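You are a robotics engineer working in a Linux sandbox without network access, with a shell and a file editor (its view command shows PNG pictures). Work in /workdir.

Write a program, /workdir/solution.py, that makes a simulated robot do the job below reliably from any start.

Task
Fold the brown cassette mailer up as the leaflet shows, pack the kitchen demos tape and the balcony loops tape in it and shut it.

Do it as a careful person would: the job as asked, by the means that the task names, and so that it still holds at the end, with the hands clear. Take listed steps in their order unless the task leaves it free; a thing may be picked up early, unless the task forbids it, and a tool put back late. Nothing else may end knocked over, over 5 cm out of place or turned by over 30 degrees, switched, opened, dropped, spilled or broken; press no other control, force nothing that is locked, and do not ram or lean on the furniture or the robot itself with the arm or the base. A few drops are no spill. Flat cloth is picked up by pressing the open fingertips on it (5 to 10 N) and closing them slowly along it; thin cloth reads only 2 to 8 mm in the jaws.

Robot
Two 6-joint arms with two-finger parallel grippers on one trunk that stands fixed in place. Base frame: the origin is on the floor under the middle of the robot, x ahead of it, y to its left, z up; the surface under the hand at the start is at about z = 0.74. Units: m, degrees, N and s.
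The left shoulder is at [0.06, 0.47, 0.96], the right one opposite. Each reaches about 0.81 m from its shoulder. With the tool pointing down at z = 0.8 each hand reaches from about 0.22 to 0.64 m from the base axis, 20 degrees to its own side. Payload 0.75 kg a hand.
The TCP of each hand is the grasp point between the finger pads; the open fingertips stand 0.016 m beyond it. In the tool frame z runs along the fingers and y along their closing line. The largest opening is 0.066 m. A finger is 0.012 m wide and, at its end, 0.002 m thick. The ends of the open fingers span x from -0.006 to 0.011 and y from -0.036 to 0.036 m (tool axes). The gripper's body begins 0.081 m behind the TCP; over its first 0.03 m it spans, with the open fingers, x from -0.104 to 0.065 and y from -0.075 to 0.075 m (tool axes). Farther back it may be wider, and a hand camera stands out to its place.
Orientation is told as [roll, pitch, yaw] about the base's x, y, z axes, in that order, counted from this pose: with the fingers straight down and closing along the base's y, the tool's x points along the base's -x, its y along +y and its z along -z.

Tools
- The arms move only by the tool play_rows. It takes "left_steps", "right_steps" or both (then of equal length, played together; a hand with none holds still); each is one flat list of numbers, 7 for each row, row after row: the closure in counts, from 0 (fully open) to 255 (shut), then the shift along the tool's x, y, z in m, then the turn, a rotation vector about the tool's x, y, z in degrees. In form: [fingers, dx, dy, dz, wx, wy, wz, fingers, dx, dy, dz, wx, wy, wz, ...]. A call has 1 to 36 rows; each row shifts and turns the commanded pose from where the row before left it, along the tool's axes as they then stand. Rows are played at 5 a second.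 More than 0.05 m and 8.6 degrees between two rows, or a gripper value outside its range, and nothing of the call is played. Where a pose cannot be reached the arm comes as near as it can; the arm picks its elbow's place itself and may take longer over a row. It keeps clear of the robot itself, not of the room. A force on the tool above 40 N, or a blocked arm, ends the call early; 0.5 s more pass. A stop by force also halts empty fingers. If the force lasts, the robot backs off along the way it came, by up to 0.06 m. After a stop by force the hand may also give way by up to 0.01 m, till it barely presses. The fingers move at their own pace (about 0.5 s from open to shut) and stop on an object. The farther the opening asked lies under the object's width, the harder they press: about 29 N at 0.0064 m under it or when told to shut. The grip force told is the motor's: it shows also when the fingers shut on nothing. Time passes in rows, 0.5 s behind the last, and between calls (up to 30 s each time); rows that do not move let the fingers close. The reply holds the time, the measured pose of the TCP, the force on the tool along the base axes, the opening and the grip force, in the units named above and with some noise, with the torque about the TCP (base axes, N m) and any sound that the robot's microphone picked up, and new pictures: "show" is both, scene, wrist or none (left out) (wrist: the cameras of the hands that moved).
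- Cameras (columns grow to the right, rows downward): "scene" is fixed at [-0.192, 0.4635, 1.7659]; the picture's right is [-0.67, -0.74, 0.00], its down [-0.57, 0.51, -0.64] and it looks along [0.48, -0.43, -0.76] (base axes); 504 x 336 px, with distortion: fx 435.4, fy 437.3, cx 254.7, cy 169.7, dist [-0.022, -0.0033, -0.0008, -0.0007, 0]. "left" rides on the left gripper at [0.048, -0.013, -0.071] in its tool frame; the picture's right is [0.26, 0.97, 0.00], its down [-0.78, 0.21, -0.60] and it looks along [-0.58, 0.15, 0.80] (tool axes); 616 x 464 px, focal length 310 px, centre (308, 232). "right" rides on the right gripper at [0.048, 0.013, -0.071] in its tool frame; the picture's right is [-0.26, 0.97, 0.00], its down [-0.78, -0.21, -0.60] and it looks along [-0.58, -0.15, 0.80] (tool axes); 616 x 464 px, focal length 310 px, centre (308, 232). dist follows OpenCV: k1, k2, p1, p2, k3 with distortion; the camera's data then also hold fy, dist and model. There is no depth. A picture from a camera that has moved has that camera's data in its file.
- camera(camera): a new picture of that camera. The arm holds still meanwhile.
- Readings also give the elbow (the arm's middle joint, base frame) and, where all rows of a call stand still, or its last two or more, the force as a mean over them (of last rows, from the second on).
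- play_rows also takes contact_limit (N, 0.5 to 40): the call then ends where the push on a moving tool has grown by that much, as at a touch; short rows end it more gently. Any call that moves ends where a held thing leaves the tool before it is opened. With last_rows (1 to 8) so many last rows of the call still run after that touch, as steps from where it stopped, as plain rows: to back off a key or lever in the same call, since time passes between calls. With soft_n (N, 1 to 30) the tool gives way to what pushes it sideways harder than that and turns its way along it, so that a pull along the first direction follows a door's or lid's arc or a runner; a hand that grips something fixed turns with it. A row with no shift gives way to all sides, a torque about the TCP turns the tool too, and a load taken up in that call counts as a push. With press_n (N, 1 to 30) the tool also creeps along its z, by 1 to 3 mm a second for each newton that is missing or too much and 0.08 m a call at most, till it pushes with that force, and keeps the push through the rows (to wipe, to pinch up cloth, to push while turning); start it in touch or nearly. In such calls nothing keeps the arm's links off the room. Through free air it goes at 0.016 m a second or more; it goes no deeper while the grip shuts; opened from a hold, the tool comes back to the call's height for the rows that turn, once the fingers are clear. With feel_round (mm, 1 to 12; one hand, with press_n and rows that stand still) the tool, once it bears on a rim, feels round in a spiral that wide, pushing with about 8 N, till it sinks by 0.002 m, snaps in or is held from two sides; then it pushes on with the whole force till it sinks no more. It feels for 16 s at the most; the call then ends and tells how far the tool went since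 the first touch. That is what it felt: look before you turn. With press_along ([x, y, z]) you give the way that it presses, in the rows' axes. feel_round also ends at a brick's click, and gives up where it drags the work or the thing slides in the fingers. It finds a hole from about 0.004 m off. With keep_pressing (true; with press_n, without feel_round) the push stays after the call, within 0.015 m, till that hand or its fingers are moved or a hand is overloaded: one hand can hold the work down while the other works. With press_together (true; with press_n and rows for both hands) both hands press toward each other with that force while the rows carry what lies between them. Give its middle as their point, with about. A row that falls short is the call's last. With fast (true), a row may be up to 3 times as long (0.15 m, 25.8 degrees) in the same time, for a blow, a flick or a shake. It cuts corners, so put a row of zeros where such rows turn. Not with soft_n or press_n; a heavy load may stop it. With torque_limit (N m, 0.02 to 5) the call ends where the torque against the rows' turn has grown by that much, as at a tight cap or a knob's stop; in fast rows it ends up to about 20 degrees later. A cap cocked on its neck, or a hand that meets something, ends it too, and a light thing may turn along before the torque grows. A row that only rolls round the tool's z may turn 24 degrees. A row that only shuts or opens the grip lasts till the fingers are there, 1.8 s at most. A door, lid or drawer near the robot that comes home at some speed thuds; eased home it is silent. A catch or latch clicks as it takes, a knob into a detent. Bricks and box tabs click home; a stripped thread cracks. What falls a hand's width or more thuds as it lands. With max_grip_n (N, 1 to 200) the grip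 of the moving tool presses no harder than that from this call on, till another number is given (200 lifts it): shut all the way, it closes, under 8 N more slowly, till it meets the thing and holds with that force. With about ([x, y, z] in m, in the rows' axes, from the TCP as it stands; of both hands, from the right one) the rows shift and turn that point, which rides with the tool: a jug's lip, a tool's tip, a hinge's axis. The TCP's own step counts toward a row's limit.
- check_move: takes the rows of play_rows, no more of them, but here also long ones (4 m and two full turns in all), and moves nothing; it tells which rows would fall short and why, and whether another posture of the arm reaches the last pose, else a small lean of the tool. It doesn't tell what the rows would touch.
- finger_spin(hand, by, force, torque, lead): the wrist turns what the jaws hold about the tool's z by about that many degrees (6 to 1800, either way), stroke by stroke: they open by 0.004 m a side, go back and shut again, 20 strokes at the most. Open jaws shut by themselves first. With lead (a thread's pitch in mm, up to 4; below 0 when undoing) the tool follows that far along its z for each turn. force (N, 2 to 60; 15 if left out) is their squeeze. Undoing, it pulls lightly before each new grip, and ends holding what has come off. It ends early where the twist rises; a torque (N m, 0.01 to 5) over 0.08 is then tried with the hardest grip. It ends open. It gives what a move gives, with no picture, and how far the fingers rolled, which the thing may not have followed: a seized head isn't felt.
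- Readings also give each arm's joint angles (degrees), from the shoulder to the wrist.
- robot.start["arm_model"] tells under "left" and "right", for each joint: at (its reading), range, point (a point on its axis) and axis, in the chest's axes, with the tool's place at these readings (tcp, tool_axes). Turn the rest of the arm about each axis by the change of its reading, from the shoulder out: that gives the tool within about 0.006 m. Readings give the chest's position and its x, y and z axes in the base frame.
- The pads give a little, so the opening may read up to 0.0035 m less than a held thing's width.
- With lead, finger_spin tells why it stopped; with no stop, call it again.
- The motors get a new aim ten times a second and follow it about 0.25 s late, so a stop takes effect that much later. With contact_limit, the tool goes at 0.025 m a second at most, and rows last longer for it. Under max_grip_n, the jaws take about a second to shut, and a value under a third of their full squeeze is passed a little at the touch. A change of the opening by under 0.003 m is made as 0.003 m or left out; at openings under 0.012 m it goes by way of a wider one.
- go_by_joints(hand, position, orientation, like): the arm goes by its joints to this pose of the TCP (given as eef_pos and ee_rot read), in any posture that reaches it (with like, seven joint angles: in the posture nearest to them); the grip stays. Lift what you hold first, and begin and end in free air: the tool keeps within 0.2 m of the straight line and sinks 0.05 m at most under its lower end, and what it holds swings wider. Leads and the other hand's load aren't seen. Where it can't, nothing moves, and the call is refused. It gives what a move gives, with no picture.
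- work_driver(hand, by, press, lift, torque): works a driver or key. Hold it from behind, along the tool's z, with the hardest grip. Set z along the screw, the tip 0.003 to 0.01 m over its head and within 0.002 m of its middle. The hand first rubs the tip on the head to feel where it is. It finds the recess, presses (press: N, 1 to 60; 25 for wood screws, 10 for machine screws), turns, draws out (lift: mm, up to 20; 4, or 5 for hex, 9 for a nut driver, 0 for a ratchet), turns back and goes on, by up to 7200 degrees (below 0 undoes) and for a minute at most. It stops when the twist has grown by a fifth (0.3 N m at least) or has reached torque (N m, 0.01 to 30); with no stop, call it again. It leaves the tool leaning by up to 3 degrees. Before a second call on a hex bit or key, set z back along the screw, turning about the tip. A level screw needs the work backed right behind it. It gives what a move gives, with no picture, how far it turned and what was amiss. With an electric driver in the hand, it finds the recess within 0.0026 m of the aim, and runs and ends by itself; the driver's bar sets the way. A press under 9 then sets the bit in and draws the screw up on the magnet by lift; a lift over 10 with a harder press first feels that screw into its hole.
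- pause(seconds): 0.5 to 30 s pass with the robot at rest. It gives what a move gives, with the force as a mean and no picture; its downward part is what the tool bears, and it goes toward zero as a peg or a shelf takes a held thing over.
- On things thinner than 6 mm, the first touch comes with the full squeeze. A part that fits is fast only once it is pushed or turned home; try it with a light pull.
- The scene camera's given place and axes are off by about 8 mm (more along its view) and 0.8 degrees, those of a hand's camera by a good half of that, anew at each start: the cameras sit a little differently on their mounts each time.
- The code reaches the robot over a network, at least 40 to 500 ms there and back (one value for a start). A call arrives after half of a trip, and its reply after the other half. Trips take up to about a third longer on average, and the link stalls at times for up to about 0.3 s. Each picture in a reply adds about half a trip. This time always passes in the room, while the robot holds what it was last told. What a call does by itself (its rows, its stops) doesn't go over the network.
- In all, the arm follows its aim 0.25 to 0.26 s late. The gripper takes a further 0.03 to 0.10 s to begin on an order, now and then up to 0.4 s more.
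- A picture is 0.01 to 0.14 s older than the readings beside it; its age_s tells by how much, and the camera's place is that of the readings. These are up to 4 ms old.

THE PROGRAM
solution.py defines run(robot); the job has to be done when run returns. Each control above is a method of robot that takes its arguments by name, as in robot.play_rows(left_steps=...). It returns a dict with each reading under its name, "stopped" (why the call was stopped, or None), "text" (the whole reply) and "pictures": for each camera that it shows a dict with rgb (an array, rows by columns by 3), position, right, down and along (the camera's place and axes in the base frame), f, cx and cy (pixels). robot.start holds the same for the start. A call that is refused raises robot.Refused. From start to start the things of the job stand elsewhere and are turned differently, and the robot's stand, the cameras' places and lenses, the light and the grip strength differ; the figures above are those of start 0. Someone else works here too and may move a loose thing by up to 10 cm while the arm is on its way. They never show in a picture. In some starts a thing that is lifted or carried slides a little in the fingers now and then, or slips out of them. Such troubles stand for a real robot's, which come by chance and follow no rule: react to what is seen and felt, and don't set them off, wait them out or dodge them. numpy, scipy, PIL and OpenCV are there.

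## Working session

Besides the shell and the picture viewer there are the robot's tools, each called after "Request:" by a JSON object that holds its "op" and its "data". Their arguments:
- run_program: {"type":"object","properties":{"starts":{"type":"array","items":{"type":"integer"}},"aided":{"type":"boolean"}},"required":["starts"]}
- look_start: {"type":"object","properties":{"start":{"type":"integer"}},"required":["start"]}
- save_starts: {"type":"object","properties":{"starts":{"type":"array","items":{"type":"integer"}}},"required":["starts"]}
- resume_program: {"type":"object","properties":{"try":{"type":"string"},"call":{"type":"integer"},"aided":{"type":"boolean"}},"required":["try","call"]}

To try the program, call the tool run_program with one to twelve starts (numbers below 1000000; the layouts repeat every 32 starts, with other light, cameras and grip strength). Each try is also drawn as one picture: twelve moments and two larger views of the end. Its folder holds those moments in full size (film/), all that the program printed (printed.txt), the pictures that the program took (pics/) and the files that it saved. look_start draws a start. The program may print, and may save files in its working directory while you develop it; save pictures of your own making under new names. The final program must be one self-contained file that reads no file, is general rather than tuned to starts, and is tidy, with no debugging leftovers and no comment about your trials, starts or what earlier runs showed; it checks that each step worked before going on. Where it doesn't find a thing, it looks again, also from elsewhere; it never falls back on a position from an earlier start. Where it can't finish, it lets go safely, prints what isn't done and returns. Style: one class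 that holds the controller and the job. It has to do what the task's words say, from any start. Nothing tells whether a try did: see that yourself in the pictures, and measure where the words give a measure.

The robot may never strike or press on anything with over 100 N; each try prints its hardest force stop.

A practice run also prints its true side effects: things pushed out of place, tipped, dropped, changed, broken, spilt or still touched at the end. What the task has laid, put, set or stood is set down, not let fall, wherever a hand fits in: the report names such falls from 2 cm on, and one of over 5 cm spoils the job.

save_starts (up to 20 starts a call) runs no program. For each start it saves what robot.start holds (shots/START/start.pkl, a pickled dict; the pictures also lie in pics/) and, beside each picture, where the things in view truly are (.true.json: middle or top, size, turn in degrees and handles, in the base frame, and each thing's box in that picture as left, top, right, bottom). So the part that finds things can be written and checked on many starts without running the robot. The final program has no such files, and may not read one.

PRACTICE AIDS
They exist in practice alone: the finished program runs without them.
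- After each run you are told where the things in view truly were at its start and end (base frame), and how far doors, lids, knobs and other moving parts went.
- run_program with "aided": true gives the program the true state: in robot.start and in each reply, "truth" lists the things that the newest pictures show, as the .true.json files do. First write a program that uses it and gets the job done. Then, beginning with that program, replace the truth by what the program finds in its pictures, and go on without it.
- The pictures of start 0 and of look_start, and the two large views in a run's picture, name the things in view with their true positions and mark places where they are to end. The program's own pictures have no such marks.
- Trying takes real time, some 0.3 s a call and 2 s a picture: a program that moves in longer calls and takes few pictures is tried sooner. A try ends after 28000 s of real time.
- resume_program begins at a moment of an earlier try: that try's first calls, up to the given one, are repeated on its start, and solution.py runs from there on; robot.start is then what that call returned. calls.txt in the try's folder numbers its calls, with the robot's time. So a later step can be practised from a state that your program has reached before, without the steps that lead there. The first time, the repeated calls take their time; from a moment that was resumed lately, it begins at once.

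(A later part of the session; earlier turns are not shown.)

```bash
cd /workdir; cat src/b_ctl.py
```

```text
class MailerPacker:
    """The controller of both arms, and the job."""

    def __init__(self, robot):
        self.robot = robot
        self.reply = robot.start
        self.box = np.eye(4)
        self.angles = dict.fromkeys(PANELS, 0.)
        self.creased = []
        self.seated = set()
        self.packed = []
        self.views = []
        self.attempt = 0
        self.clicks = 0
        self.arms = {}
        for h in SIGN:
            picture = robot.start["pictures"][h]
            u, _, v = np.linalg.svd(np.c_[picture["right"], picture["down"], picture["along"]])
            self.arms[h] = SimpleNamespace(
                base=np.eye(4), zero=np.zeros(6), tool=np.eye(4),
                mount=inv(self.reading(h)) @ pose(1000 * np.array(picture["position"]), u @ v),
                goal=self.joints(h), command=self.reading(h), drifted=True, opening=OPEN,
                way=np.zeros(6), bias=np.zeros(6), wrench=np.zeros(6))

    # ------------------------------------------------------------ moving

    def call(self, tool, **arguments):
        try:
            self.reply = getattr(self.robot, tool)(**arguments)
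        except self.robot.Refused as refusal:
            self.take_stock()
            raise Setback(f"the robot refused a move: {refusal}") from refusal
        self.clicks += str(self.reply.get("heard")).count("click")

    def reading(self, h):
        axes = Rotation.from_euler("xyz", self.reply[f"{h}_ee_rot"], degrees=True).as_matrix()
        return pose(1000 * np.array(self.reply[f"{h}_eef_pos"]), axes) @ DOWN

    def joints(self, h):
        return inverse(h, self.reading(h), np.radians(np.delete(self.reply[f"{h}_joint angles"], 2)))

    def width(self, h):
        return 1000 * self.reply[f"{h}_width"]

    def tcp(self, h, q):
        """Where the TCP truly is at these joint readings, in the robot's frame."""
        arm = self.arms[h]
        return arm.base @ forward(h, q + arm.zero) @ arm.tool

    def tip(self, h, q):
        return inv(self.box) @ self.tcp(h, q) @ TIP

    def goal(self, h):
        return self.tip(h, self.arms[h].goal)

    def solve(self, h, T, near=None, flipped=False):
        arm = self.arms[h]
        return inverse(h, inv(arm.base) @ self.box @ T @ inv(arm.tool @ TIP), near, flipped) - arm.zero

    def command(self, h, q):
        """Make q the arm's goal and return the TCP pose that has to be commanded for it."""
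        arm = self.arms[h]
        arm.way = np.clip(arm.way + (q - arm.goal) / np.radians(.08), -1, 1)
        arm.goal = q
        arm.command = forward(h, q + lead(h, q, arm.way, arm.wrench) + arm.bias)
        return arm.command

    def play(self, paths, **options):
        """Play equally long lists of (pose, opening), one for each moving hand."""
        solved = {}
        for h, path in paths.items():
            q, solved[h] = self.arms[h].goal, []
            for T, _ in path:
                q = self.solve(h, T, q)
                if not in_range(q):
                    raise Setback(f"the {h} arm would pass a joint's limit")
                solved[h].append(q)
        rows, source = {h: [] for h in paths}, []
        for i in range(len(path)):
            legs = {h: (self.arms[h].command, self.command(h, solved[h][i])) for h in paths}
            count = max(steps_between(A, B, 45, 8.3) for A, B in legs.values())
            source += [i] * count
            for h, (A, B) in legs.items():
                self.arms[h].opening = opening = paths[h][i][1]
                for k in range(count):
                    step = twist(inv(between(A, B, k / count)) @ between(A, B, (k + 1) / count))
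                    rows[h].append([np.clip(255 * (1 - opening / OPEN), 0, 255), *step[:3] / 1000, *step[3:]])
        for first in range(0, len(source), 36):
            self.call("play_rows", **{f"{h}_steps": np.ravel(rows[h][first:first + 36]).tolist() for h in paths},
                      **options)
            stop = self.reply["stopped"] or next((key for key in self.reply if "out of reach" in key), None)
            if stop:
                held = {h: [(self.goal(h), arm.opening)] * len(path) for h, arm in self.arms.items()}
                self.take_stock()
                if "left the tool" not in stop:
                    raise Setback(stop)
                row = min(first + int(re.search(r"in row (\d+)", stop).group(1)), len(source) - 1)
                return self.play({h: rest[source[row]:] for h, rest in {**held, **paths}.items()}, **options)

    def take_stock(self):
        """After a stop or a refusal, go on from where both arms are."""
        for h, arm in self.arms.items():
            arm.goal, arm.drifted = self.joints(h), True
            arm.command = forward(h, arm.goal + lead(h, arm.goal, np.zeros(6), np.zeros(6)) / 2)

    def track(self, keys, step=25, angle=6, hold=0, **options):
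        """Move the hands together in straight legs through their lists of (pose, opening)."""
        paths = {h: [(self.goal(h), self.arms[h].opening)] for h in keys}
        for leg in zip(*keys.values()):
            count = max(steps_between(paths[h][-1][0], T, step, angle) for h, (T, _) in zip(keys, leg))
            for h, (T, opening) in zip(keys, leg):
                start, was = paths[h][-1]
                paths[h] += [(between(start, T, k / count), was + (opening - was) * k / count)
                             for k in range(1, count + 1)]
        self.play({h: path[1:] + path[-1:] * hold for h, path in paths.items()}, **options)

    def move(self, h, *poses, opening=None, **options):
        """Move one hand through poses; with none, it stays where it is."""
        if opening is not None:
            self.arms[h].opening = opening
        self.track({h: [(T, self.arms[h].opening) for T in poses or [self.goal(h)]]}, **options)

    def change_posture(self, h, q):
        """Let the arm find its own way to these joints; where it finds none, start from a little further out."""
        for _ in range(4):
            command = self.command(h, q)
            turned = Rotation.from_matrix((command @ DOWN)[:3, :3]).as_euler("xyz", degrees=True)
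            try:
                self.call("go_by_joints", hand=h, position=(command[:3, 3] / 1000).tolist(),
                          orientation=turned.tolist(), like=np.insert(np.degrees(q), 2, 0).tolist())
            except Setback:
                self.move(h, shift(-10, 30 * SIGN[h], 20) @ self.goal(h), hold=1)
                continue
            if self.reply["stopped"]:
                self.take_stock()
                raise Setback(self.reply["stopped"])
            self.arms[h].drifted = False
            return
        raise Setback(f"the {h} arm finds no way to its next posture")

    def swing(self, h, T, opening=None, flipped=False, angle=7):
        """Move a hand through free air by its joints."""
        arm = self.arms[h]
        arm.bias = np.zeros(6)
        arm.opening = arm.opening if opening is None else opening
        q = self.solve(h, T, flipped=flipped)
        if flipped or arm.goal[4] < 0 or arm.drifted:
            self.change_posture(h, q)
        count = int(np.degrees(abs(q - arm.goal)).max() / 12) + 1
        while True:
            poses = [self.tip(h, between_joints) for between_joints in np.linspace(arm.goal, q, count + 1)]
            if all(steps_between(A, B, 35, angle) == 1 for A, B in zip(poses, poses[1:])):
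                return self.play({h: [(T, arm.opening) for T in poses[1:]]})
            count += 1

    def settle(self, h):
        """Correct the command until the hand stands within a millimetre of its goal."""
        arm = self.arms[h]
        for _ in range(4):
            q = self.joints(h)
            if norm((self.goal(h) - self.tip(h, q))[:3, 3]) < 1:
                return
            error = arm.goal - q
            arm.bias += np.where(np.sign(error) * arm.way > .9, .8, .4) * error
            arm.way = np.where(abs(error) > np.radians(.1), np.sign(error), arm.way)
            self.move(h, hold=1)

    def approach(self, h, *poses, **options):
        self.move(h, *poses, hold=1, **options)
        self.settle(h)

    def press(self, h, down, finger=0, fore=0):
        """From the next move on, push with these forces (N), through one fingertip or both."""
        arm = self.arms[h]
        force = self.box[:3, :3] @ [-fore, 0, -down]
        lever = self.tcp(h, arm.goal)[:3, :3] @ (TIP[:3, 3] + [0, 34 * finger, 0])
        arm.wrench = np.r_[force, np.cross(lever, force)]

    def held_up(self, h):
        """How far above its goal the hand has come to rest."""
        return (self.tip(h, self.joints(h)) - self.goal(h))[2, 3]

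    def check_grip(self, h, what, least, most):
        if not least <= self.width(h) <= most:
            raise Setback(f"the {h} hand does not hold {what}: it is {self.width(h):.1f} mm open")

    def let_go(self):
        """Open both hands where they are and draw them out along their fingers."""
        for h in SIGN:
            self.press(h, 0)
            start, opening = self.goal(h), min(max(self.width(h) + 14, 22), OPEN)
            if start[2, 3] < 220:
                for T in (start, back(start, 45), shift(0, 20 * SIGN[h], 40) @ back(start, 70)):
                    with suppress(Setback):
                        self.move(h, T, opening=opening, step=15, hold=2, max_grip_n=200)

    # ------------------------------------------------------------ seeing

    def view(self, h, picture=None):
        if picture is None:
            self.move(h, hold=1, show="wrist")
            picture = self.reply["pictures"][h]
        view = SimpleNamespace(hand=h, joints=self.joints(h), opening=self.width(h), focal=picture["f"],
                               centre=np.array([picture["cx"], picture["cy"]]))
        view.camera = self.tcp(h, view.joints) @ self.arms[h].mount
        read_colours(view, picture["rgb"])
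        return view

    def go_to_lookout(self, h):
        """Bring a hand to its own side of the mailer, high up, with its camera on it."""
        x, y = self.box[:2, 3]
        point = (np.clip(x - 10, 290, 400), y + 135) if h == "left" else (np.clip(x - 10, 290, 330), min(y - 135, 0))
        self.swing(h, inv(self.box) @ aim(h, (*point, TABLE + 255), -90, 0, 20 if h == "left" else 8), OPEN)

    def search_box(self, views, angles):
        """The mailer's rough place anywhere on the table."""
        bodies = solids(np.eye(4), angles)

        def score(x):
            return overlap(views, "card", [body @ place(*x).T for body in bodies])

        grid = [(x, y, yaw) for x in range(230, 500, 35) for y in range(-110, 340, 35) for yaw in range(-48, 49, 16)]
        found = [climb(score, x, (16, 16, 8)) for x in sorted(grid, key=score)[-4:]]
        return place(*max(found, key=lambda item: item[1])[0])

    def fit_box(self, views, box, changed):
        """Fit the mailer's place and angles, from a place near by and for any angle of the changed creases."""
        rigid = TRAY if len(self.seated) == 2 else ()
        angles = self.angles | dict.fromkeys(rigid, 90)
        for _ in range(2):
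            bodies = solids(np.eye(4), angles)
            x, _ = climb(lambda x: overlap(views, "card", [body @ place(*x).T for body in bodies]),
                         (*box[:2, 3], yaw_of(box)), (8, 8, 4), 3)
            box = place(*x)
            for name in changed:
                angles.update(max(states(name), key=lambda state: overlap(views, "card", solids(box, angles | state))
                                  - .3 * sum(abs(angle - self.angles[part]) for part, angle in state.items())))
        slack = {name: 3 for name in PANELS if angles[name] and name not in rigid} | dict.fromkeys(changed, 12)
        if angles["lid"] == 90:
            del slack["lid"]  # A shut lid has no edge of its own in the silhouette.
        return fit_outline(views, box, angles, (20, 20, 10), (1.2, 1.2, 1.2, .25, .25, .25), slack, (9, 5, 3))

    def locate(self, views, changed):
        self.views = views
        fits = [self.fit_box(views, self.box, changed)]
        if fits[0].quality < .7:
            rough = self.search_box(views, self.angles)
            fits += [self.fit_box(views, rough, creases) for creases in (changed, (*WALLS_UP, *changed))]
        return max(fits, key=lambda fit: fit.quality)

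    def look(self, changed=()):
        """Measure the mailer's place and angles with both hand cameras."""
        for h in sorted(SIGN, key=lambda h: self.goal(h)[2, 3]):
            self.go_to_lookout(h)
        fit = self.locate([self.view(h) for h in SIGN], changed)
        if fit.quality < .6 or norm((fit.box - self.box)[:3, 3]) > 40:
            self.box = fit.box
            for h in SIGN:
                self.go_to_lookout(h)
                self.move(h, shift(-15, 25 * SIGN[h], 15) @ self.goal(h), hold=1)
            fit = self.locate([self.view(h) for h in SIGN], changed)
        if fit.quality < .4:
            raise Setback("the mailer is not to be seen")
        self.box, self.angles = fit.box, fit.angles

    def survey(self, h):
        """Pictures of the flat blank from many postures of one arm."""
        self.swing(OTHER[h], inv(self.box) @ aim(OTHER[h], (300, -400 * SIGN[h], 1010)))
        views, heights = [], (130, 170, 120, 190, 150)
        for i, (yaw, fore, out) in enumerate(SURVEY):
            T = aim(h, (0, 0, 0), yaw, fore, out)
            gaze, height = T[:3, :3] @ [-.33, .15 * SIGN[h], 1], heights[i % len(heights)]
            target = (self.box @ [25, 35 * SIGN[h], 0, 1])[:3]
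            camera = target + gaze / gaze[2] * (height + 85)
            T[:3, 3] = camera - T[:3, :3] @ (self.arms[h].mount - TIP)[:3, 3]
            T[0, 3] = np.clip(T[0, 3], 280, 460)
            try:
                q = self.solve(h, inv(self.box) @ T)
            except Setback:
                continue
            if in_range(q, 8) and q[4] > .35 and q[2] > .55 and len(views) < 10:
                self.swing(h, inv(self.box) @ T, (OPEN, 50, OPEN, 35, OPEN, 20)[len(views) % 6])
                views.append(self.view(h))
        return views

    def calibrate(self):
        """Find each arm's joint errors and its camera's mount, with the flat blank as the target."""
        self.box = self.search_box([self.view(h, self.robot.start["pictures"][h]) for h in SIGN], self.angles)
        for _ in range(3):
            for h in SIGN:
                self.go_to_lookout(h)
            self.box = self.search_box([self.view(h) for h in SIGN], self.angles)
            views = self.survey("left") + self.survey("right")
            if self.adjust(views):
                return
        raise Setback("the cameras could not be calibrated on the blank")

    def adjust(self, views):
        """Fit both arms and the blank's place to the views; tell whether they agree."""
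        for h, arm in self.arms.items():
            arm.mount = fit_mount([view for view in views if view.hand == h], arm.mount)
        bodies, good = solids(np.eye(4), self.angles), []
        for view in views:
            view.camera = self.tcp(view.hand, view.joints) @ self.arms[view.hand].mount
            x, _ = climb(lambda x: overlap([view], "card", [body @ place(*x).T for body in bodies]),
                         (*self.box[:2, 3], yaw_of(self.box)), (16, 16, 6))
            fit = fit_outline([view], place(*x), self.angles, [1e-3] * 3, (30, 30, 30, 6, 6, 6), {}, (16, 8, 4, 3))
            if fit.quality > .6 and fit.hits > 80:
                view.seen = inv(fit.box) @ fit.cameras[0]
                spread = 2.25 * inv(fit.information[3:, 3:]) + np.diag([.3] * 3 + [.06] * 3) ** 2
                view.weight = np.linalg.cholesky(inv(spread)).T
                good.append(view)
        slack, rough = np.r_[np.tile([3] * 6 + [3] * 3 + [.17] * 3 + [2, 2, 1], 2), 50, 50, 20], self.box

        def apply(x):
            x = x * slack
            for arm, part in zip(self.arms.values(), (x[:15], x[15:30])):
                arm.zero, arm.tool, arm.base = np.radians(part[:6]), from_twist(part[6:12]), shift(*part[12:])
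            self.box = rough @ shift(*x[30:32]) @ turn(z=x[32])

        def residuals(x):
            apply(x)
            return np.concatenate([view.weight @ twist(inv(self.box @ view.seen) @ self.tcp(view.hand, view.joints)
                                                       @ self.arms[view.hand].mount) for view in good] + [x])

        if min(sum(view.hand == h for view in good) for h in SIGN) < 5:
            return False
        result = least_squares(residuals, np.zeros(33), loss="soft_l1", f_scale=2)
        agree = np.sqrt(np.mean(result.fun[:-33] ** 2)) < 2.5
        apply(result.x * agree)
        return agree
```

```bash
cd /workdir; sed -n 1,330p src/c_job.py
```

```text
    # ------------------------------------------------------------ the flat blank and the long walls

    def offset_from(self, station):
        """How far the mailer is from a place: the distance, with 2 mm counted for each degree."""
        error = twist(inv(place(*station)) @ self.box)
        return np.hypot(norm(error[:2]), 2 * error[5])

    def drag(self, x, y):
        """Slide the mailer to a place under the left fingertips, first of all away from the tapes."""
        h, start = "left", self.box
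        T = aim(h, (30, 45, 3.5), -90, -8, 15) if self.angles["back"] < 20 else aim(h, (-25, 70, 3.5), -90, 5, 15)
        self.swing(h, up(T, 90), 0)
        self.approach(h, up(T, 5))
        self.move(h, T, step=2)
        self.press(h, 11)
        self.move(h, hold=1)
        course = [place(*point, yaw_of(start)) for point in ((start[0, 3], (start[1, 3] + y) / 2), (x, y))]
        self.move(h, *[inv(start) @ box @ T for box in course], step=7, hold=1)
        self.box = course[-1]
        self.press(h, 0)
        self.move(h, up(T, 6), up(T, 90))

    def lift_ear(self, wall):
        """Pin the wall under one fingertip and curl its left ear up with the other, so that it can be gripped."""
        h, ear, length = "left", f"left {wall} ear", 46.8
        rest = max(self.angles[ear], 0)
        top, squeeze = (34, 6) if rest < 6 else (60, 7)
        inset = 64 - length * cos(rest)

        def pinned(tilt, z, opening=OPEN):
            return by_finger(shift(76 if wall == "back" else -76, 80 - inset, z) @ turn(x=tilt) @ DOWN, opening, -1)

        rise, run = length * sin(top), inset + length * cos(top)
        span = np.hypot(rise, run)
        tilt = np.degrees(np.arctan2(rise, run) - np.arcsin(.6 * length * sin(rest) / span))
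        self.swing(h, pinned(-1.7, 70), OPEN)
        self.approach(h, pinned(-1.7, 6))
        self.move(h, pinned(-1.7, 2.5), step=2)
        self.press(h, 25, -1)
        self.move(h, hold=1)
        self.move(h, opening=span - 4, hold=2, max_grip_n=squeeze)
        self.move(h, *[pinned(a, 2.5, 64 + (span - 64) * (a / tilt) ** 2)
                       for a in np.linspace(2, tilt, int(tilt / 4) + 1)], hold=1)
        self.press(h, 0)
        self.move(h, pinned(tilt, 5, span))
        self.move(h, pinned(tilt, 5) @ shift(y=2), opening=OPEN, hold=1, max_grip_n=200)
        self.angles[ear] = max(rest, .6 * (top - 14))
        self.move(h, back(self.goal(h), 30), up(back(self.goal(h), 30), 70))

    def carry(self, station, *hands):
        """Carry the mailer to a place, just clear of the table, with the hands that are on it."""
        way = inv(self.box) @ place(*station)
        self.track({h: [(move @ self.goal(h), self.arms[h].opening) for move in (shift(z=4), up(way, 4), way)]
                    for h in hands}, step=12, angle=3, hold=1)
        self.box = place(*station)

    def take_ear(self, wall, grip, height, flipped=False):
        """Take a wall's left ear as it stands, and bring it into this grip."""
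        h = "left"
        T = pose(spot(f"left {wall} ear", self.angles, 76 if wall == "back" else -76, 106, 3.5), grip[:3, :3])
        self.swing(h, up(back(T, 35), height), 28, flipped)
        self.approach(h, back(T, 35))
        self.move(h, T, step=8, hold=1)
        self.move(h, *[between(T, grip, t) for t in (.01, .2, .5, 1)], opening=0, hold=1)
        self.check_grip(h, "the ear", 1, 5)

    def leave_ear(self, height):
        T = back(self.goal("left"), 30)
        self.move("left", opening=24, hold=2)
        self.move("left", back(self.goal("left"), 15), up(T, 50), up(T, height))

    def fold_wall(self, wall, station, next_station):
        """Bend the back or front wall well past upright by its left ear, then carry the mailer on by it."""
        h, ear, now = "left", f"left {wall} ear", self.angles[wall]
        x, heading, ear_angles, most, rest = WALL_FOLDS[wall]

        def grip(angle, ear_angle=None):
            ear_angle = np.interp(angle, (0, 45, 90, 130, 150), ear_angles) if ear_angle is None else ear_angle
            return clamp(ear, {wall: angle, ear: ear_angle}, x, 106, heading, -1)

        if now < 20 and norm(self.box[:2, 3] - station[:2]) > 35:
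            return self.drag(*station[:2])
        if now < 20 and self.angles[ear] < 20:
            return self.lift_ear(wall)
        if now < 20 and self.offset_from(station) > 14:
            self.take_ear(wall, clamp(ear, {ear: 50}, x, 106, -90 - max(yaw_of(self.box), 0) / 2, -1), 80)
            self.carry(station, h)
            self.angles[ear] = 30
            return self.leave_ear(80)
        self.take_ear(wall, grip(now), 130 if wall == "back" else 80, flipped=wall == "back")
        self.move(h, *[grip(a) for a in (5, 20, 45, 60, 75, 90, 110, 120, 130, most) if a > now], angle=4)
        self.angles.update({wall: rest, ear: 0})
        self.check_grip(h, "the ear", 1, 5)
        self.call("pause", seconds=30)
        self.move(h, grip(130), grip(110), grip(rest + 11), grip(rest + 3, 0), angle=5)
        self.carry(next_station, h)
        self.leave_ear(170)

    # ------------------------------------------------------------ ears and sides

    def front_grip(self, h, angle=88):
        y, lean, face = (27, 29, -1) if h == "left" else (19, 36, 1)
        return clamp("front", {"front": angle}, -76, SIGN[h] * y, -SIGN[h] * lean, SIGN[h] * face)

    def hold_front(self, h, station):
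        """Take the front wall, set it upright and hold the mailer down by it at the given place."""
        T = self.front_grip(h, self.angles["front"])
        self.swing(h, up(back(T, 60), 40), 30)
        self.approach(h, back(T, 45))
        self.move(h, T, step=12, hold=1)
        self.move(h, opening=0, hold=2)
        self.check_grip(h, "the front wall", 1, 5)
        if self.offset_from(station) > 15:
            self.carry(station, h)
        self.move(h, self.front_grip(h), angle=3)
        self.angles["front"] = 88
        self.press(h, 8)
        self.move(h, hold=1)

    def release_front(self, h):
        T = self.front_grip(h)
        self.press(h, 0)
        self.move(h, T)
        self.move(h, opening=25, hold=2)
        self.move(h, back(T, 50), up(back(T, 70), 80))

    def sweep_ear(self, h, wall):
        """Push an ear round with the closed fingertips, far enough for it to stay square."""
        ear, wall_angle = f"{h} {wall} ear", self.angles[wall]
        first, last = np.array(EAR_POSTURES[ear])

        def behind(angle, gap=5, y=117):
            point = spot(ear, {wall: wall_angle, ear: angle}, 84.5 if wall == "back" else -84.5, y * SIGN[h], -gap)
            return aim(h, point, *first + (last - first) * np.clip(angle / 146, 0, 1))

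        now = min(self.angles[ear], 60)
        beside = behind(now, 22, 134)
        self.swing(h, up(back(beside, 70), 30), 0)
        self.move(h, back(beside, 50), beside, behind(now, 22), step=15, hold=1)
        self.move(h, *[behind(a) for a in (now, 15, 30, 50, 70, 90, 110, 125, 146) if a >= now], step=8, hold=1)
        self.angles[ear] = 82
        self.call("pause", seconds=30)
        self.move(h, *[behind(a) for a in (125, 105, 85, 70)], step=8)
        self.move(h, back(behind(65), 40), up(back(behind(65), 80), 40))

    def ears_in(self, h):
        return min(self.angles[f"{h} {wall} ear"] for wall in ("front", "back")) > 68

    def fold_ears(self, h):
        if self.offset_from(EAR_STATION) > 25:
            self.stand_by("right")
            self.hold_front("left", EAR_STATION)
            return self.release_front("left")
        self.stand_by(h)
        self.hold_front(OTHER[h], EAR_STATION)
        for wall in ("front", "back"):
            if self.angles[f"{h} {wall} ear"] <= 68:
                self.sweep_ear(h, wall)
        self.stand_by(h)
        self.release_front(OTHER[h])

    def stand_by(self, h):
        self.swing(h, inv(self.box) @ aim(h, (330, self.box[1, 3] + 260 if h == "left" else -250, 1000)))

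    def under_side(self, h, total, opening=0, lean=0, gap=0):
        """The pose in which one finger bears on a side's last panel when its creases add up to total."""
        x, outs, fores, yaws = SIDE_POSTURES[h]
        progress = np.interp(total, (0, 75, 138, 207), (0, .3, .7, 1))
        out = np.interp(total, (0, 75, 138, 180, 207, 240, 270), (*outs, outs[-1], 10, 3, 0)) + lean
        slant = np.clip(112 - out - total, 0, 90)
        y = 203 - np.interp(total, (80, 138, 180, 200, 220, 235), (26, 18, 14, 12, 6, 1)) * cos(slant)
        gap += 1 + 26 * sin(slant) + min(3, .3 * slant)
        point = spot(f"{h} inner", side_angles(h, total), x, SIGN[h] * y, -gap)
        T = aim(h, point, 180 + np.interp(progress, (0, 1), yaws), np.interp(progress, (0, 1), fores), out)
        return by_finger(T, opening, SIGN[h])

    def scoop_side(self, h, grip, tilt):
        """Tip the mailer up by the other hand's grip, get under the side, and set the mailer down again."""
        holder, s = OTHER[h], SIGN[h]
        now = np.clip(self.angles[f"{h} outer"], 0, 60)

        def tipped(k):
            return turn(x=s * tilt * k, about=(0, -83.3 * s, 0))

        self.press(holder, 0)
        self.move(holder, *[tipped(k) @ grip for k in (.25, .5, .75, 1)], step=10, angle=3)
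        T = tipped(1) @ self.under_side(h, now, 0, tilt + now, 6)
        self.swing(h, shift(0, 40 * s, 78) @ T, 0)
        self.move(h, shift(0, 40 * s, 18) @ T, T, step=15, hold=1)
        self.press(holder, 9)
        shares = np.linspace(1, 0, 7)
        self.track({holder: [(tipped(k) @ grip, 0) for k in shares],
                    h: [(tipped(k) @ self.under_side(h, 75 + (now - 75) * k, 0, (tilt + now) * k), 0)
                        for k in shares]}, step=8, angle=4)
        self.angles.update(side_angles(h, 75))

    def raise_right_side(self):
        """Lift the right side, bring the mailer within the right hand's reach, and crease the side to stay half up."""
        h = "right"
        self.stand_by(h)
        if self.side_low(h):
            self.hold_front("left", EAR_STATION)
            self.scoop_side(h, self.front_grip("left"), 25)
            self.press("left", 0)
            self.carry(RIGHT_STATION, "left", h)
            self.press("left", 10)
            self.move("left", hold=1)
            self.move(h, *[self.under_side(h, total) for total in (95, 115, 138, 160)], step=6, angle=4, hold=2)
            self.call("pause", seconds=20)
            self.move(h, *[self.under_side(h, total) for total in (138, 115, 95, 75)],
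                      self.under_side(h, 75, gap=8), step=10, angle=4)
            self.angles.update({"right outer": 51, "right top": 30, "right inner": 2})
            self.move(h, up(back(self.goal(h), 40), 40))
            self.stand_by(h)
        else:
            self.hold_front("left", RIGHT_STATION)
        self.release_front("left")

    def square_back(self):
        """Press the left fingertips on the left back ear and draw the back wall upright by it."""
        h, ear = "left", "left back ear"

        def on_ear(angle):
            point = spot(ear, {"back": angle, ear: min(self.angles[ear] - 4, 80)}, 99, 115, 1.5)
            return aim(h, point - (6, 0, 2), 90, 0, 50) @ shift(8.4, 0, 10)

        course = [on_ear(angle) for angle in np.linspace(self.angles["back"], 92, 7)]
        self.swing(h, up(back(course[0], 40), 50), 0)
        self.approach(h, up(course[0], 12))
        self.move(h, course[0], step=4)
        self.press(h, 10)
        self.move(h, course[0], *course, step=8, hold=3)
        self.angles["back"] = 90

    def reach_side(self, h):
        """Roll a side that stands half up on to level; one that has sprung back is taken between the fingers."""
        if h not in self.creased:
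            T = self.under_side(h, 75, gap=12)
            self.swing(h, up(back(T, 40), 40), 0)
            self.move(h, back(T, 40), T, step=15)
            return self.roll_over(h, 75, 95, 115, 138, 160, 180)

        def over(y, z, out, opening):
            T = aim(h, (SIDE_POSTURES[h][0], SIGN[h] * y, z), 212, 0, out)
            return by_finger(T, opening, SIGN[h]), opening

        T, opening = over(108, 100, 18, 20)
        self.swing(h, shift(-30, 30 * SIGN[h], 30) @ T, opening)
        self.approach(h, T, step=15)
        self.track({h: [over(96, 80, 22, 45), over(82, 66, 26, 64), over(66, 64, 24, 60), over(53, 59, 18, 50),
                        over(45, 52, 14, 43)]}, step=6, hold=1)

    def roll_over(self, h, *totals):
        openings = np.interp(totals, (95, 115, 138, 160, 180, 195, 207, 240), (0, 20, 50, 60, 62, 57, 54, 40))
        inward = np.interp(totals, (95, 138, 180, 207, 238), (0, 8, 12, 8, 0)) * (h == "right")
        self.track({h: [(shift(y=y) @ self.under_side(h, total, w), w)
                        for total, w, y in zip(totals, openings, inward)]}, step=5, angle=4, hold=1)

    def astride_side(self, h, opening, z):
        """The pose in which the outer finger lies along a side wall, and the other one is in the box."""
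        T = self.under_side(h, 270, 10)
        T[1:3, 3] = SIGN[h] * (84.8 - opening / 2), z
        return T, opening

    def wipe_side(self, h, squeeze, pull):
        """Grip both walls high up and slide down; the outward pull loads the finger that takes the inner one along."""
        def astride(z):
            return self.astride_side(h, 10, z)[0]

        self.move(h, opening=16, hold=2)
        self.move(h, astride(36))
        self.move(h, opening=0, hold=11, max_grip_n=squeeze)
        self.press(h, 10 + squeeze)
        with suppress(Setback):
            self.move(h, shift(y=SIGN[h] * pull) @ astride(4), step=3, hold=3)
        self.press(h, 0)
        self.move(h, up(self.goal(h), max(self.held_up(h), 0) + 3), hold=1)
        self.move(h, astride(self.goal(h)[2, 3]), step=10, hold=2)

    def weigh_down(self):
        """Swing the left back ear in under the left fingertips, so that their push keeps the mailer from tipping."""
        self.press("left", 14)
        self.move("left", self.goal("left"), shift(3, -24) @ self.goal("left"), step=4, hold=2)

    def close_side(self, h):
        """Roll the inner wall down, squeeze it to the outer one and wipe it down until its tabs click home."""
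        astride, self.clicks = partial(self.astride_side, h), 0
        self.roll_over(h, *(214, 228, 238) if h in self.creased else (195, 207, 218, 228, 238))
        self.creased.append(h)
        self.press(h, 8, SIGN[h])
        self.track({h: [astride(33, 5), astride(27, 3.5)]}, step=3, angle=4, hold=2)
        self.press(h, 0)
        self.track({h: [astride(w, 4) for w in (24, 20, 16, 12, 8, 4)] + [(astride(6, 4)[0], 0)]}, step=8, hold=3)
        for count, (squeeze, pull) in enumerate(2 * [(18, 10), (20, 18), (16, 24), (21, 12)]):
            if self.clicks < 2 and 6 < self.width(h) < 22:
                if count == 1 and h == "right":
                    self.weigh_down()
                self.wipe_side(h, squeeze, pull)
        locked = 7 < self.width(h) < 12 and self.clicks
        self.move(h, opening=22 if locked else OPEN, hold=4, max_grip_n=200)
        self.move(h, astride(0, 100)[0], shift(-40, 50 * SIGN[h]) @ astride(0, 135)[0])
        if not locked:
            self.angles.update(states(f"{h} outer")[-2])
            raise Setback(f"the {h} inner wall did not click home")
        self.angles.update({**side_angles(h, 270), f"{h} front ear": 90, f"{h} back ear": 90})

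    def seat_side(self, h):
        """Press on the top of a side wall, so that its tabs are fully home."""
        aside = shift(-40, 50 * SIGN[h], 40)
        spots = [aim(h, (x, 77.5 * SIGN[h], 62), 78, 10) for x in (-15, 5, -30)]
        self.swing(h, aside @ spots[0], 0)
        for T in spots:
            self.approach(h, up(T, 8))
            self.move(h, T, step=3)
            self.press(h, 24)
            self.move(h, hold=3)
            self.press(h, 0)
            self.move(h, up(T, 15))
            if self.clicks >= 2:
                break
        self.seated.add(h)
        self.move(h, aside @ T)

    def side_low(self, h):
        return self.angles[f"{h} outer"] < 42 and h not in self.creased

    def side_up(self, h):
        return self.angles[f"{h} outer"] > 75 and self.angles[f"{h} top"] > 60

    def side_done(self, h):
```

```bash
cd /workdir; sed -n 331,640p src/c_job.py; cat dev/hook.py; cat dev/tr3.py; cat dev/st.py; cat dev/x1.py
```

```text
        return self.side_up(h) and h in self.seated

    def fold_right_side(self):
        h = "right"
        if self.side_up(h):
            return self.seat_side(h)
        if self.side_low(h) or self.offset_from(RIGHT_STATION) > 20:
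            return self.raise_right_side()
        self.stand_by(h)
        self.square_back()
        self.reach_side(h)
        self.box = self.box @ shift(y=5)  # The mailer gives way a little as its side is pushed up.
        self.close_side(h)
        self.press("left", 0)
        self.move("left", up(self.goal("left"), 15), up(back(self.goal("left"), 70), 50))
        self.seat_side(h)

    def hold_side(self, station):
        """Take the finished right wall in the right hand, and the mailer by it to the given place."""
        h = "right"
        T = aim(h, (-5, -80, 38), 0, 35)
        self.swing(h, shift(-20, -100, 80) @ T, 35)
        self.approach(h, up(T, 35))
        self.move(h, T, step=12)
        self.move(h, opening=0, hold=2)
        self.check_grip(h, "the side wall", 7, 12)
        if self.offset_from(station) > 10:
            self.carry(station, h)
        return T

    def release_side(self):
        T = back(self.goal("right"), 45)
        self.press("right", 0)
        self.move("right", opening=30, hold=1)
        self.move("right", T, shift(0, -70, 20) @ T)

    def fold_left_side(self):
        h = "left"
        if self.side_up(h):
            return self.seat_side(h)
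        self.stand_by(h)
        grip = self.hold_side(BOX_STATION)
        self.press("right", 8)
        self.move("right", hold=1)
        if self.side_low(h):
            for wall in ("front", "back") if self.attempt or self.angles["left front ear"] < 80 else ("back",):
                self.sweep_ear(h, wall)
            self.scoop_side(h, grip, 15)
            self.roll_over(h, 75, 95, 115, 138, 160, 180)
        else:
            self.reach_side(h)
        self.release_side()
        self.close_side(h)
        self.seat_side(h)

    def bring_back(self):
        """Put the standing box back to where both hands reach it."""
        self.stand_by("left")
        self.hold_side(BOX_STATION)
        self.release_side()

    # ------------------------------------------------------------ tapes

    def find_tape(self, name):
        """Find a tape from high up, then measure its spine from straight above."""
        h, plane = "right", place(400, -220, 0) @ shift(z=79)

        def spine(T):
            self.swing(h, inv(self.box) @ T, OPEN)
            patch, error = colour_patch([self.view(h)], TAPES[name], plane, (220, 260), TAPE[:2])
            return plane @ patch, error

        for point in ((300, -180, 1000), (330, -280, 980), (280, -80, 1010), (260, -320, 1020)):
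            top, error = spine(aim(h, point))
            for _ in range(3):
                if error[0] < -70:
                    break
                was, (top, error) = top, spine(top @ aim(h, (-35, -13, 85)))
                if abs(error).max() < 9 and norm((top - was)[:3, 3]) < 12:
                    return top
        raise Setback(f"the {name} is not to be seen")

    def lay_tape(self, name, floor):
        """Stand a tape on its edge in the box, leaning forward, and let it down flat on the lower finger."""
        h, grip = "right", aim("right", (0, 0, -13), 0, 18)
        T = inv(self.box) @ self.find_tape(name) @ grip
        self.swing(h, up(T, 60), 40)
        self.approach(h, up(T, 25))
        self.move(h, T, step=10)
        self.move(h, opening=0, hold=2)
        self.check_grip(h, f"the {name}", 13, 20)

        def leaning(angle, height=0):
            return shift(36, 0, floor + height) @ turn(y=angle - 90) @ turn(z=90) @ shift(0, -8.5, 70) @ grip

        def under_rim(angle, pitch, depth, opening):
            point = (36 - 70 * cos(angle) + depth * cos(pitch) + opening / 2 * sin(pitch), 0,
                     floor + 70 * sin(angle) - depth * sin(pitch) + opening / 2 * cos(pitch))
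            return pose(point, leaning(pitch)[:3, :3]), opening

        self.move(h, up(T, 85), step=15)
        self.check_grip(h, f"the {name}", 13, 20)
        self.swing(h, shift(-50, -240, 110) @ leaning(58), angle=5)
        self.approach(h, shift(-40, -100, 90) @ leaning(55), shift(-20, 0, 75) @ leaning(53), leaning(52, 45),
                      leaning(50, 8), step=15)
        self.check_grip(h, f"the {name}", 13, 20)
        self.move(h, leaning(49, -1), step=3, hold=1)
        self.track({h: [under_rim(49, 49, 13, 17), under_rim(49, 50, 13, 26)]}, step=8, angle=4, hold=1)
        self.track({h: [under_rim(42, 59, 11, 30), under_rim(35, 68, 9, 35), under_rim(30, 76, 7, 40)]},
                   step=4, angle=4, hold=1)
        self.track({h: [under_rim(27, 77, 1, 40), under_rim(25, 77, -8, 40)]}, step=3, angle=4, hold=1)
        T = back(self.goal(h), 60)
        self.move(h, T, shift(-50, -20, 45) @ T, shift(-50, -120, 60) @ T)

    def centre_tape(self, name, offset, top):
        """Feel that a tape lies flat, and draw it to the middle of the back wall, clear of flap and wings."""
        h = "right"
        T = shift(-12, offset[1], top + 1) @ turn(y=-20) @ turn(z=90) @ aim(h, (0, 0, 0), 0, 20)
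        self.swing(h, shift(-80, -130, 130) @ T, 0)
        self.approach(h, back(T, 80), back(T, 20))
        self.move(h, T, step=4)
        self.press(h, 5)
        self.move(h, hold=2)
        flat = abs(self.held_up(h) + 1) < 6
        self.move(h, shift(np.clip(16 - offset[0], 0, 20), -offset[1]) @ T, step=2, hold=2)
        self.press(h, 0)
        T = back(self.goal(h), 85)
        self.move(h, up(self.goal(h), 5), T, shift(-40, -120, 45) @ T)
        if flat:
            self.packed.append(name)

    def pack_tape(self, name):
        floor = CARD + TAPE[1] * len(self.packed)
        if self.offset_from(BOX_STATION) > 25:
            return self.bring_back()
        self.stand_by("left")
        patch, error = colour_patch(self.views, TAPES[name], self.box @ shift(z=floor + TAPE[1]), (52, 76), TAPE[::2])
        if error[0] < -60:
            return self.lay_tape(name, floor)
        self.centre_tape(name, np.clip(patch[:2, 3], -20, 20) * (abs(error).max() < 14), floor + TAPE[1])

    # ------------------------------------------------------------ the lid

    def crease_flap(self):
        h = "left"
        if self.offset_from(BOX_STATION) > 25:
            return self.bring_back()

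        def grip(angle):
            return clamp("flap", {**self.angles, "flap": angle}, 240, 36, -118, 1)

        now = self.angles["flap"]
        self.stand_by("right")
        self.swing(h, up(back(grip(now), 70), 20), 30)
        self.approach(h, back(grip(now), 45))
        self.move(h, grip(now), step=12, hold=1)
        self.move(h, opening=0, hold=2)
        self.check_grip(h, "the tuck flap", 1, 5)
        self.press(h, 10)
        self.move(h, hold=1)
        self.move(h, *[grip(a) for a in (15, 30, 45, 60, 75, 90, 110, 132) if a > now], angle=4, hold=1)
        self.angles["flap"] = 76
        self.call("pause", seconds=30)
        self.move(h, grip(110), grip(90), grip(76), angle=4)
        self.press(h, 0)
        self.move(h, opening=20, hold=2)
        self.move(h, back(grip(76), 50), up(back(grip(76), 80), 40))

    def crease_wing(self, h):
        """Hold the front wall in the other hand and push a wing round until it stays square to the lid."""
        holder, wing, s = OTHER[h], f"{h} wing", SIGN[h]
        y, lean, face, duck = (-22, 8, -1, 16) if holder == "left" else (27, 38, 1, 0)
        T = clamp("front", WALLS_UP, -91, -s * y, s * lean, -s * face)
        way_in = [back(pose(T[:3, 3], (turn(y=-k * duck) @ T)[:3, :3]), distance)
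                  for distance, k in ((60, 1), (32, 1), (10, 1), (0, .6), (0, 0))]
        way_in[0] = shift(-20, -40 * s, 20) @ way_in[0]
        stops, postures = list(WING_POSTURES[h]), np.array(list(WING_POSTURES[h].values()))

        def behind(angle, gap=4):
            lid = self.angles["lid"] + np.interp(angle, (0, 20, 60, 140), (0, 6, 6, -3))
            point = spot(wing, {**WALLS_UP, "lid": lid, wing: angle}, 155.5, 110 * s, -gap)
            return aim(h, point, *[np.interp(angle, stops, course) for course in postures.T])

        self.stand_by(h)
        self.swing(holder, way_in[0], 30)
        self.approach(holder, way_in[1])
        self.move(holder, *way_in[2:], step=10, hold=1)
        self.move(holder, opening=0, hold=2)
        self.check_grip(holder, "the front wall", 1, 5)
        if self.offset_from(BOX_STATION) > 10:
            self.carry(BOX_STATION, holder)
        self.press(holder, 10)
        self.move(holder, hold=1)
        now = np.clip(self.angles[wing], 0, 70)
        self.swing(h, up(back(behind(now, 20), 60), 20), 0)
        self.move(h, back(behind(now, 20), 40), behind(now, 20), step=15, hold=1)
        self.move(h, *[behind(a) for a in (now, 15, 30, 50, 70, 90, 110, 125, 140, 155, stops[-1]) if a >= now],
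                  step=8, hold=1)
        self.angles[wing] = 96
        self.call("pause", seconds=30)
        self.move(h, *[behind(a) for a in (140, 120, 100, 80, 62)], step=8)
        self.move(h, back(behind(60), 40), up(back(behind(60), 80), 40))
        self.press(holder, 0)
        self.move(holder, opening=26, hold=2)
        self.move(holder, *way_in[-2::-1], step=15)

    def shut_lid(self):
        """Straddle the corner of lid and flap, bring it down with the flap squeezed in, and press the lid home."""
        h, now = "left", self.angles["lid"]

        def leaning(point, fore):
            return pose(point) @ turn(y=-fore) @ turn(x=-15) @ turn(z=-90) @ DOWN

        def astride(lid):
            flap = np.interp(lid - now, (0, 15), (self.angles["flap"], np.interp(lid, (15, 35, 54, 66, 70),
                                                                                 (86, 92, 116, 116, 110))))
            angles = {**WALLS_UP, "lid": lid, "flap": flap}
            a, b = spot("flap", angles, 244, 0), spot("lid", angles, 212 - np.interp(lid, (0, 8, 50), (8, 12, 28)), 0)
            return leaning((a + b) / 2, np.degrees(np.arctan2(b[2] - a[2], b[0] - a[0]))), norm(b - a)

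        def on_lid(lid, opening, fore):
            return by_finger(leaning(spot("lid", {**WALLS_UP, "lid": lid}, 184, 0), fore), opening, 1), opening

        T, opening = astride(now)
        self.stand_by("right")
        self.swing(h, shift(0, 10, 40) @ T, opening + 8)
        self.approach(h, up(T, 10))
        self.move(h, T, step=3)
        self.press(h, 4, fore=1)
        self.track({h: [astride(a) for a in (now + 4, 15, 22, 28, 35, 42, 48, 54, 58, 62, 66, 70) if a >= now + 4]},
                   step=4, angle=4, hold=1)
        self.track({h: [on_lid(71, 44, 28), on_lid(76, 56, 22)]}, step=4, angle=4, hold=1)
        self.press(h, 10, 1)
        self.track({h: [on_lid(a, 62, 15) for a in (80, 84, 87, 90)]}, step=4, angle=4, hold=2)
        self.press(h, 16, 1)
        self.move(h, hold=4)
        if self.held_up(h) > 7:
            raise Setback("the lid does not go down")
        self.angles.update(lid=90, flap=90)
        self.call("pause", seconds=10)
        self.press(h, 0)
        self.move(h, up(self.goal(h), 100))

    # ------------------------------------------------------------ the job

    def stages(self):
        """The job in order: what is to be done, its test, the step toward it, and the creases that this changes."""
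        def at_least(panel, angle):
            return lambda: self.angles[panel] > angle

        for wall, stations in (("back", (BACK_STATION, FRONT_STATION)), ("front", (FRONT_STATION, EAR_STATION))):
            yield (f"{wall} wall up", at_least(wall, 66), partial(self.fold_wall, wall, *stations),
                   (wall, f"left {wall} ear"))
        for h in SIGN:
            yield (f"{h} ears in", partial(self.ears_in, h), partial(self.fold_ears, h),
                   ("back", "front", f"{h} back ear", f"{h} front ear"))
        yield ("right side rolled", partial(self.side_done, "right"), self.fold_right_side,
               ("front", "back", "left front ear", "right outer"))
        yield "left side rolled", partial(self.side_done, "left"), self.fold_left_side, ("lid", "left outer")
        for name in TAPES:
            yield f"{name} packed", lambda name=name: name in self.packed, partial(self.pack_tape, name), ("lid",)
        yield "tuck flap bent", at_least("flap", 65), self.crease_flap, ("lid", "flap")
        for h in SIGN:
            yield f"{h} wing bent", at_least(f"{h} wing", 60), partial(self.crease_wing, h), ("lid", f"{h} wing")
        yield "lid shut", at_least("lid", 87), self.shut_lid, ("lid", "flap")

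    def succeeds(self, action, *arguments):
        try:
            action(*arguments)
        except Setback as setback:
            print(f"Setback: {setback}")
            self.let_go()
            return False
        return True

    def attain(self, done, step, changed):
        """Repeat a step, and look after each, until its test holds."""
        for self.attempt in range(TRIES):
            if done():
                return
            self.succeeds(step)
            if not any(self.succeeds(self.look, changed) for _ in range(3)):
                raise Setback("the mailer could not be measured")
        if not done():
            raise Setback("it did not work in several tries")

    def run(self):
        stages = list(self.stages())
        try:
            self.calibrate()
            self.look()
            while stages:
                self.attain(*stages[0][1:])
                stages.pop(0)
            print("Done: both tapes are packed and the mailer is shut.")
        except Setback as setback:
            print(f"Stopped: {setback}. Not done: {', '.join(stage[0] for stage in stages)}.")
            self.let_go()


def run(robot):
    MailerPacker(robot).run()


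# ================= development hook
import pickle, time
np.set_printoptions(precision=1, suppress=True, linewidth=200)
NAMES={'front wall':'front','back wall':'back','lid':'lid','tuck flap':'flap',**{f'{s} {n}':f'{s} {k}' for s in SIGN for n,k in(('front ear','front ear'),('back ear','back ear'),('outer wall','outer'),('wall top','top'),('inner wall','inner'),('lid wing','wing'))}}
def short(n): return ''.join(w[0] for w in n.split()) if ' ' in n else n[:2]
class Stop(Exception): pass
class Dev(MailerPacker):
    def __init__(s,robot):
        s.n=0;s.seen=[];s.truth={};s.skip=0;s.looks=0
        if RESUME:
            s.__dict__.update(pickle.load(open(f'/workdir/runs/{RESUME[0]}/s{RESUME[1]}.pkl','rb')));s.robot=robot;s.reply={**s.reply,**robot.start};s.clicks=0;s.creased=getattr(s,'creased',[]);s.seated=set(s.seated);s.skip=1;s.looks=0
        else: super().__init__(robot)
    def call(s,tool,**a):
        s.n+=1;super().call(tool,**a)
        if s.reply.get('stopped'): print(' ',s.n,'STOP',s.reply['stopped'][:80])
        if s.reply.get('heard'): print(' ',s.n,'heard',s.reply['heard'])
        for t in s.reply.get('truth',[]): s.truth[t['name']]=t
    def view(s,h,picture=None):
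        v=super().view(h,picture);p=picture or s.reply['pictures'][h]
        s.seen.append(dict(n=s.n,hand=h,joints=v.joints,opening=v.opening,focal=v.focal,centre=v.centre,camera=v.camera,png=cv2.imencode('.png',p['rgb'])[1]));return v
    def mark(s):
        pickle.dump({k:({x:y for x,y in v.items() if x!='pictures'} if k=='reply' else v) for k,v in s.__dict__.items() if k not in('robot','seen','views')},open(f's{s.n}.pkl','wb'))
    def true_state(s):
        m=s.truth.get('brown cassette mailer')
        return (place(1000*m['centre'][0],1000*m['centre'][1],m['yaw']+90) if m else None),{NAMES[n[22:]]:t['now'] for n,t in s.truth.items() if n[22:] in NAMES}
    def calibrate(s):
        if not RESUME: super().calibrate()
    def adjust(s,views):
        prior=pickle.dumps((s.box,s.arms));t=time.process_time();ok=super().adjust(views)
        pickle.dump((prior,s.seen[-len(views):],s.true_state()),open(f'cal{s.n}.pkl','wb'))
        print(s.n,'CAL',ok,'good',[sum(hasattr(v,'seen') and v.hand==h for v in views) for h in SIGN],'cpu %.0f'%(time.process_time()-t),*[np.degrees(a.zero) for a in s.arms.values()]);return ok
    def locate(s,views,changed):
        t=time.process_time();fit=super().locate(views,changed);s.fit=(fit.quality,fit.hits,time.process_time()-t)
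        pickle.dump((s.box,dict(s.angles),changed,s.seen[-len(views):],s.true_state(),list(s.packed)),open(f'look{s.n}.pkl','wb'));return fit
    def look(s,changed=()):
        if s.skip:
            s.skip=0;s.views=[s.view(h) for h in SIGN if FIRST in(6,7,0)];return
        s.truth={};super().look(changed);B,A=s.true_state()
        print(f"{s.n} t{s.reply['clock']:.0f} box {s.box[0,3]:.0f},{s.box[1,3]:.0f},{yaw_of(s.box):.0f}",'' if B is None else f'e{twist(inv(B)@s.box)[[0,1,5]]}',f'q{s.fit[0]:.2f} c{s.fit[2]:.0f}',
              ' '.join(f"{short(k)}={v:.0f}"+(f"/{A[k]:.0f}" if k in A else '') for k,v in s.angles.items() if k in changed or 'outer' in str(changed) and k.startswith(changed[-1][:4]) and k[-3:] in('top','ner') or abs(v-A.get(k,v))>5))
        s.mark();s.looks+=1
        if s.looks>=LOOKS: raise Stop
    def find_tape(s,name):
        k=len(s.seen);s.truth={};T=super().find_tape(name);t=s.truth.get(name);pickle.dump((name,s.seen[k:],t),open(f'tape{s.n}.pkl','wb'))
        print(' ',s.n,name,T[:2,3],'%.1f'%yaw_of(T),t and (t['centre'],t['yaw']+90));return T
    def centre_tape(s,name,offset,top):
        t=s.truth.get(name);B=s.true_state()[0];print('  centre',offset,t and ((inv(B)@[*np.array(t['centre'])*1000,1])[:3],t['yaw']-yaw_of(B),t['tilt']),colour_patch(s.views,TAPES[name],s.box@shift(z=top),(52,76),TAPE[::2])[1]);super().centre_tape(name,offset,top)
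        t=s.truth.get(name)
    def pack_tape(s,name):
        if s.packed: s.where(s.packed[-1])
        super().pack_tape(name)
    def crease_flap(s): s.where(s.packed[-1]);super().crease_flap()
    def where(s,name):
        t=s.truth.get(name);B=s.true_state()[0];top=3+17*len(s.packed);P,e=colour_patch(s.views,TAPES[name],s.box@shift(z=top),(52,76),TAPE[::2]);print('  lies',P[:2,3],'%.0f'%yaw_of(P),e,t and B is not None and (inv(B)@[*np.array(t['centre'])*1000,1])[:3])
    def held_up(s,h):
        d=super().held_up(h);print('  held up %.1f'%d,end='');return d
    def succeeds(s,*a):
        ok=super().succeeds(*a);s.bad=getattr(s,'bad',0)+(not ok)
        if s.bad>3 or s.attempt>9: s.look(a[1] if len(a)>1 else ());raise Stop
        return ok
    def attain(s,done,step,changed):
        if UNTIL and getattr(step,'func',step).__name__==UNTIL: raise Stop
        super().attain(done,step,changed)
def run(robot):
    import contextlib
    with open('log.txt','w',buffering=1) as f,contextlib.redirect_stdout(f):
        try: Dev(robot).run()
        except Stop: print('stopped by hook')
    L=open('log.txt').read().splitlines();print(sum('Setback' in l for l in L),'setbacks;',L[-1][:100])
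FIRST=0
_st=MailerPacker.stages
Dev.stages=lambda s:list(_st(s))[FIRST:]
def _sq(s):
    MailerPacker.square_back(s);s.truth={};s.move('left',hold=1,show='scene');A=s.true_state()[1];print('  squared',*[f'{short(k)}={A[k]:.0f}' for k in('front','back','left back ear','left front ear') if k in A])
Dev.square_back=_sq
def _cs(s,h):
    n=s.n;MailerPacker.close_side(s,h);print('  close_side calls',s.n-n)
Dev.close_side=_cs

def st(s,tag,h):
    B,A=s.true_state();m=s.truth.get('brown cassette mailer')
    print(s.n,tag,'w%.1f g%.0f'%(s.width(h),s.reply[h+'_grasp_force']),'tip',s.tip(h,s.joints(h))[:3,3],'F',np.round(s.reply[h+'_wrist_force']),'' if B is None else 'dy %.0f z%.0f'%(twist(inv(s.B0)@B)[1],1000*m['centre'][2]-741),' '.join(f'{short(k)}={A[k]:.1f}' for k in (h+' outer',h+' top',h+' inner','back','front') if k in A))
_tk=Dev.track
def track(s,keys,**k):
    import inspect
    fn=[f.function for f in inspect.stack()[1:4]]
    h=list(keys)[0]
    on=fn[0]=='close_side' or fn[0]=='roll_over' or fn[1]=='wipe_side' and k.get('hold') in(11,3)
    if on: s.truth={};k['show']='both'
    _tk(s,keys,**k)
    if on: st(s,fn[0][:4],h)
Dev.track=track
_ro=Dev.roll_over
def roll_over(s,h,*t):
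    if t[0]>190:
        for part in (t[:-2],t[-2:]): _ro(s,h,*part)
    else: _ro(s,h,*t)
Dev.roll_over=roll_over
_lk=Dev.look
def look(s,c=()):
    if not hasattr(s,"B0"): s.B0=s.box
    try: _lk(s,c)
    finally:
        B=s.true_state()[0]
        if B is not None: s.B0=B
Dev.look=look
import sys;sys.path.insert(0,'/workdir');sys.path.insert(0,'/workdir/dev')
from mock2 import *
def load(run,n,layout):
    m=M(layout);d=pickle.load(open(f'/workdir/runs/{run}/s{n}.pkl','rb'))
    for k in('box','angles','arms','creased','seated','packed'): setattr(m,k,d[k])
    m.seated=set(m.seated);return m
def tryit(f,*a):
    try: f(*a)
    except Setback as e:
        import traceback;print('  SETBACK',e,[f'{f.name}:{f.lineno}' for f in traceback.extract_tb(e.__traceback__)][1:])
import io,contextlib,re,copy
def worst(f,*a,skip=()):
    b=io.StringIO()
    with contextlib.redirect_stdout(b): tryit(f,*a)
    t=b.getvalue();d={}
    if 'SETBACK' in t: d['SETBACK']=-99
    for k,v in re.findall(r'[:,] ([lr] [a-z0-9 -]+?|arm-arm) (-\d+)@',t):
        if not any(s in k for s in skip): d[k]=min(d.get(k,0),int(v))
    return d

WATCH=('left outer','left top','left inner','left back ear','left front ear','back','front');HAND='left';FROM=0
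_call=Dev.call
def call(s,tool,**a):
    import inspect
    names=[f.function for f in inspect.stack(0)]
    on=s.n>=FROM-1 and tool=='play_rows' and 'look' not in names and any(k in names for k in STEPS)
    if on: a['show']='both';s.truth={}
    _call(s,tool,**a)
    if on:
        B,A=s.true_state();w=[n for n in names if n not in('call','play','track','move','approach','attain','succeeds','run')][0]
        print(s.n,w,'w%.1f'%s.width(HAND),'tip',s.tip(HAND,s.joints(HAND))[:3,3],'err',(s.tip(HAND,s.joints(HAND))-s.goal(HAND))[:3,3],'F',np.round(s.reply[HAND+'_wrist_force']),
              '' if B is None else twist(inv(s.box)@B)[[0,1,5]],' '.join(f'{short(k)}={A[k]:.0f}' for k in WATCH if k in A))
Dev.call=call
```

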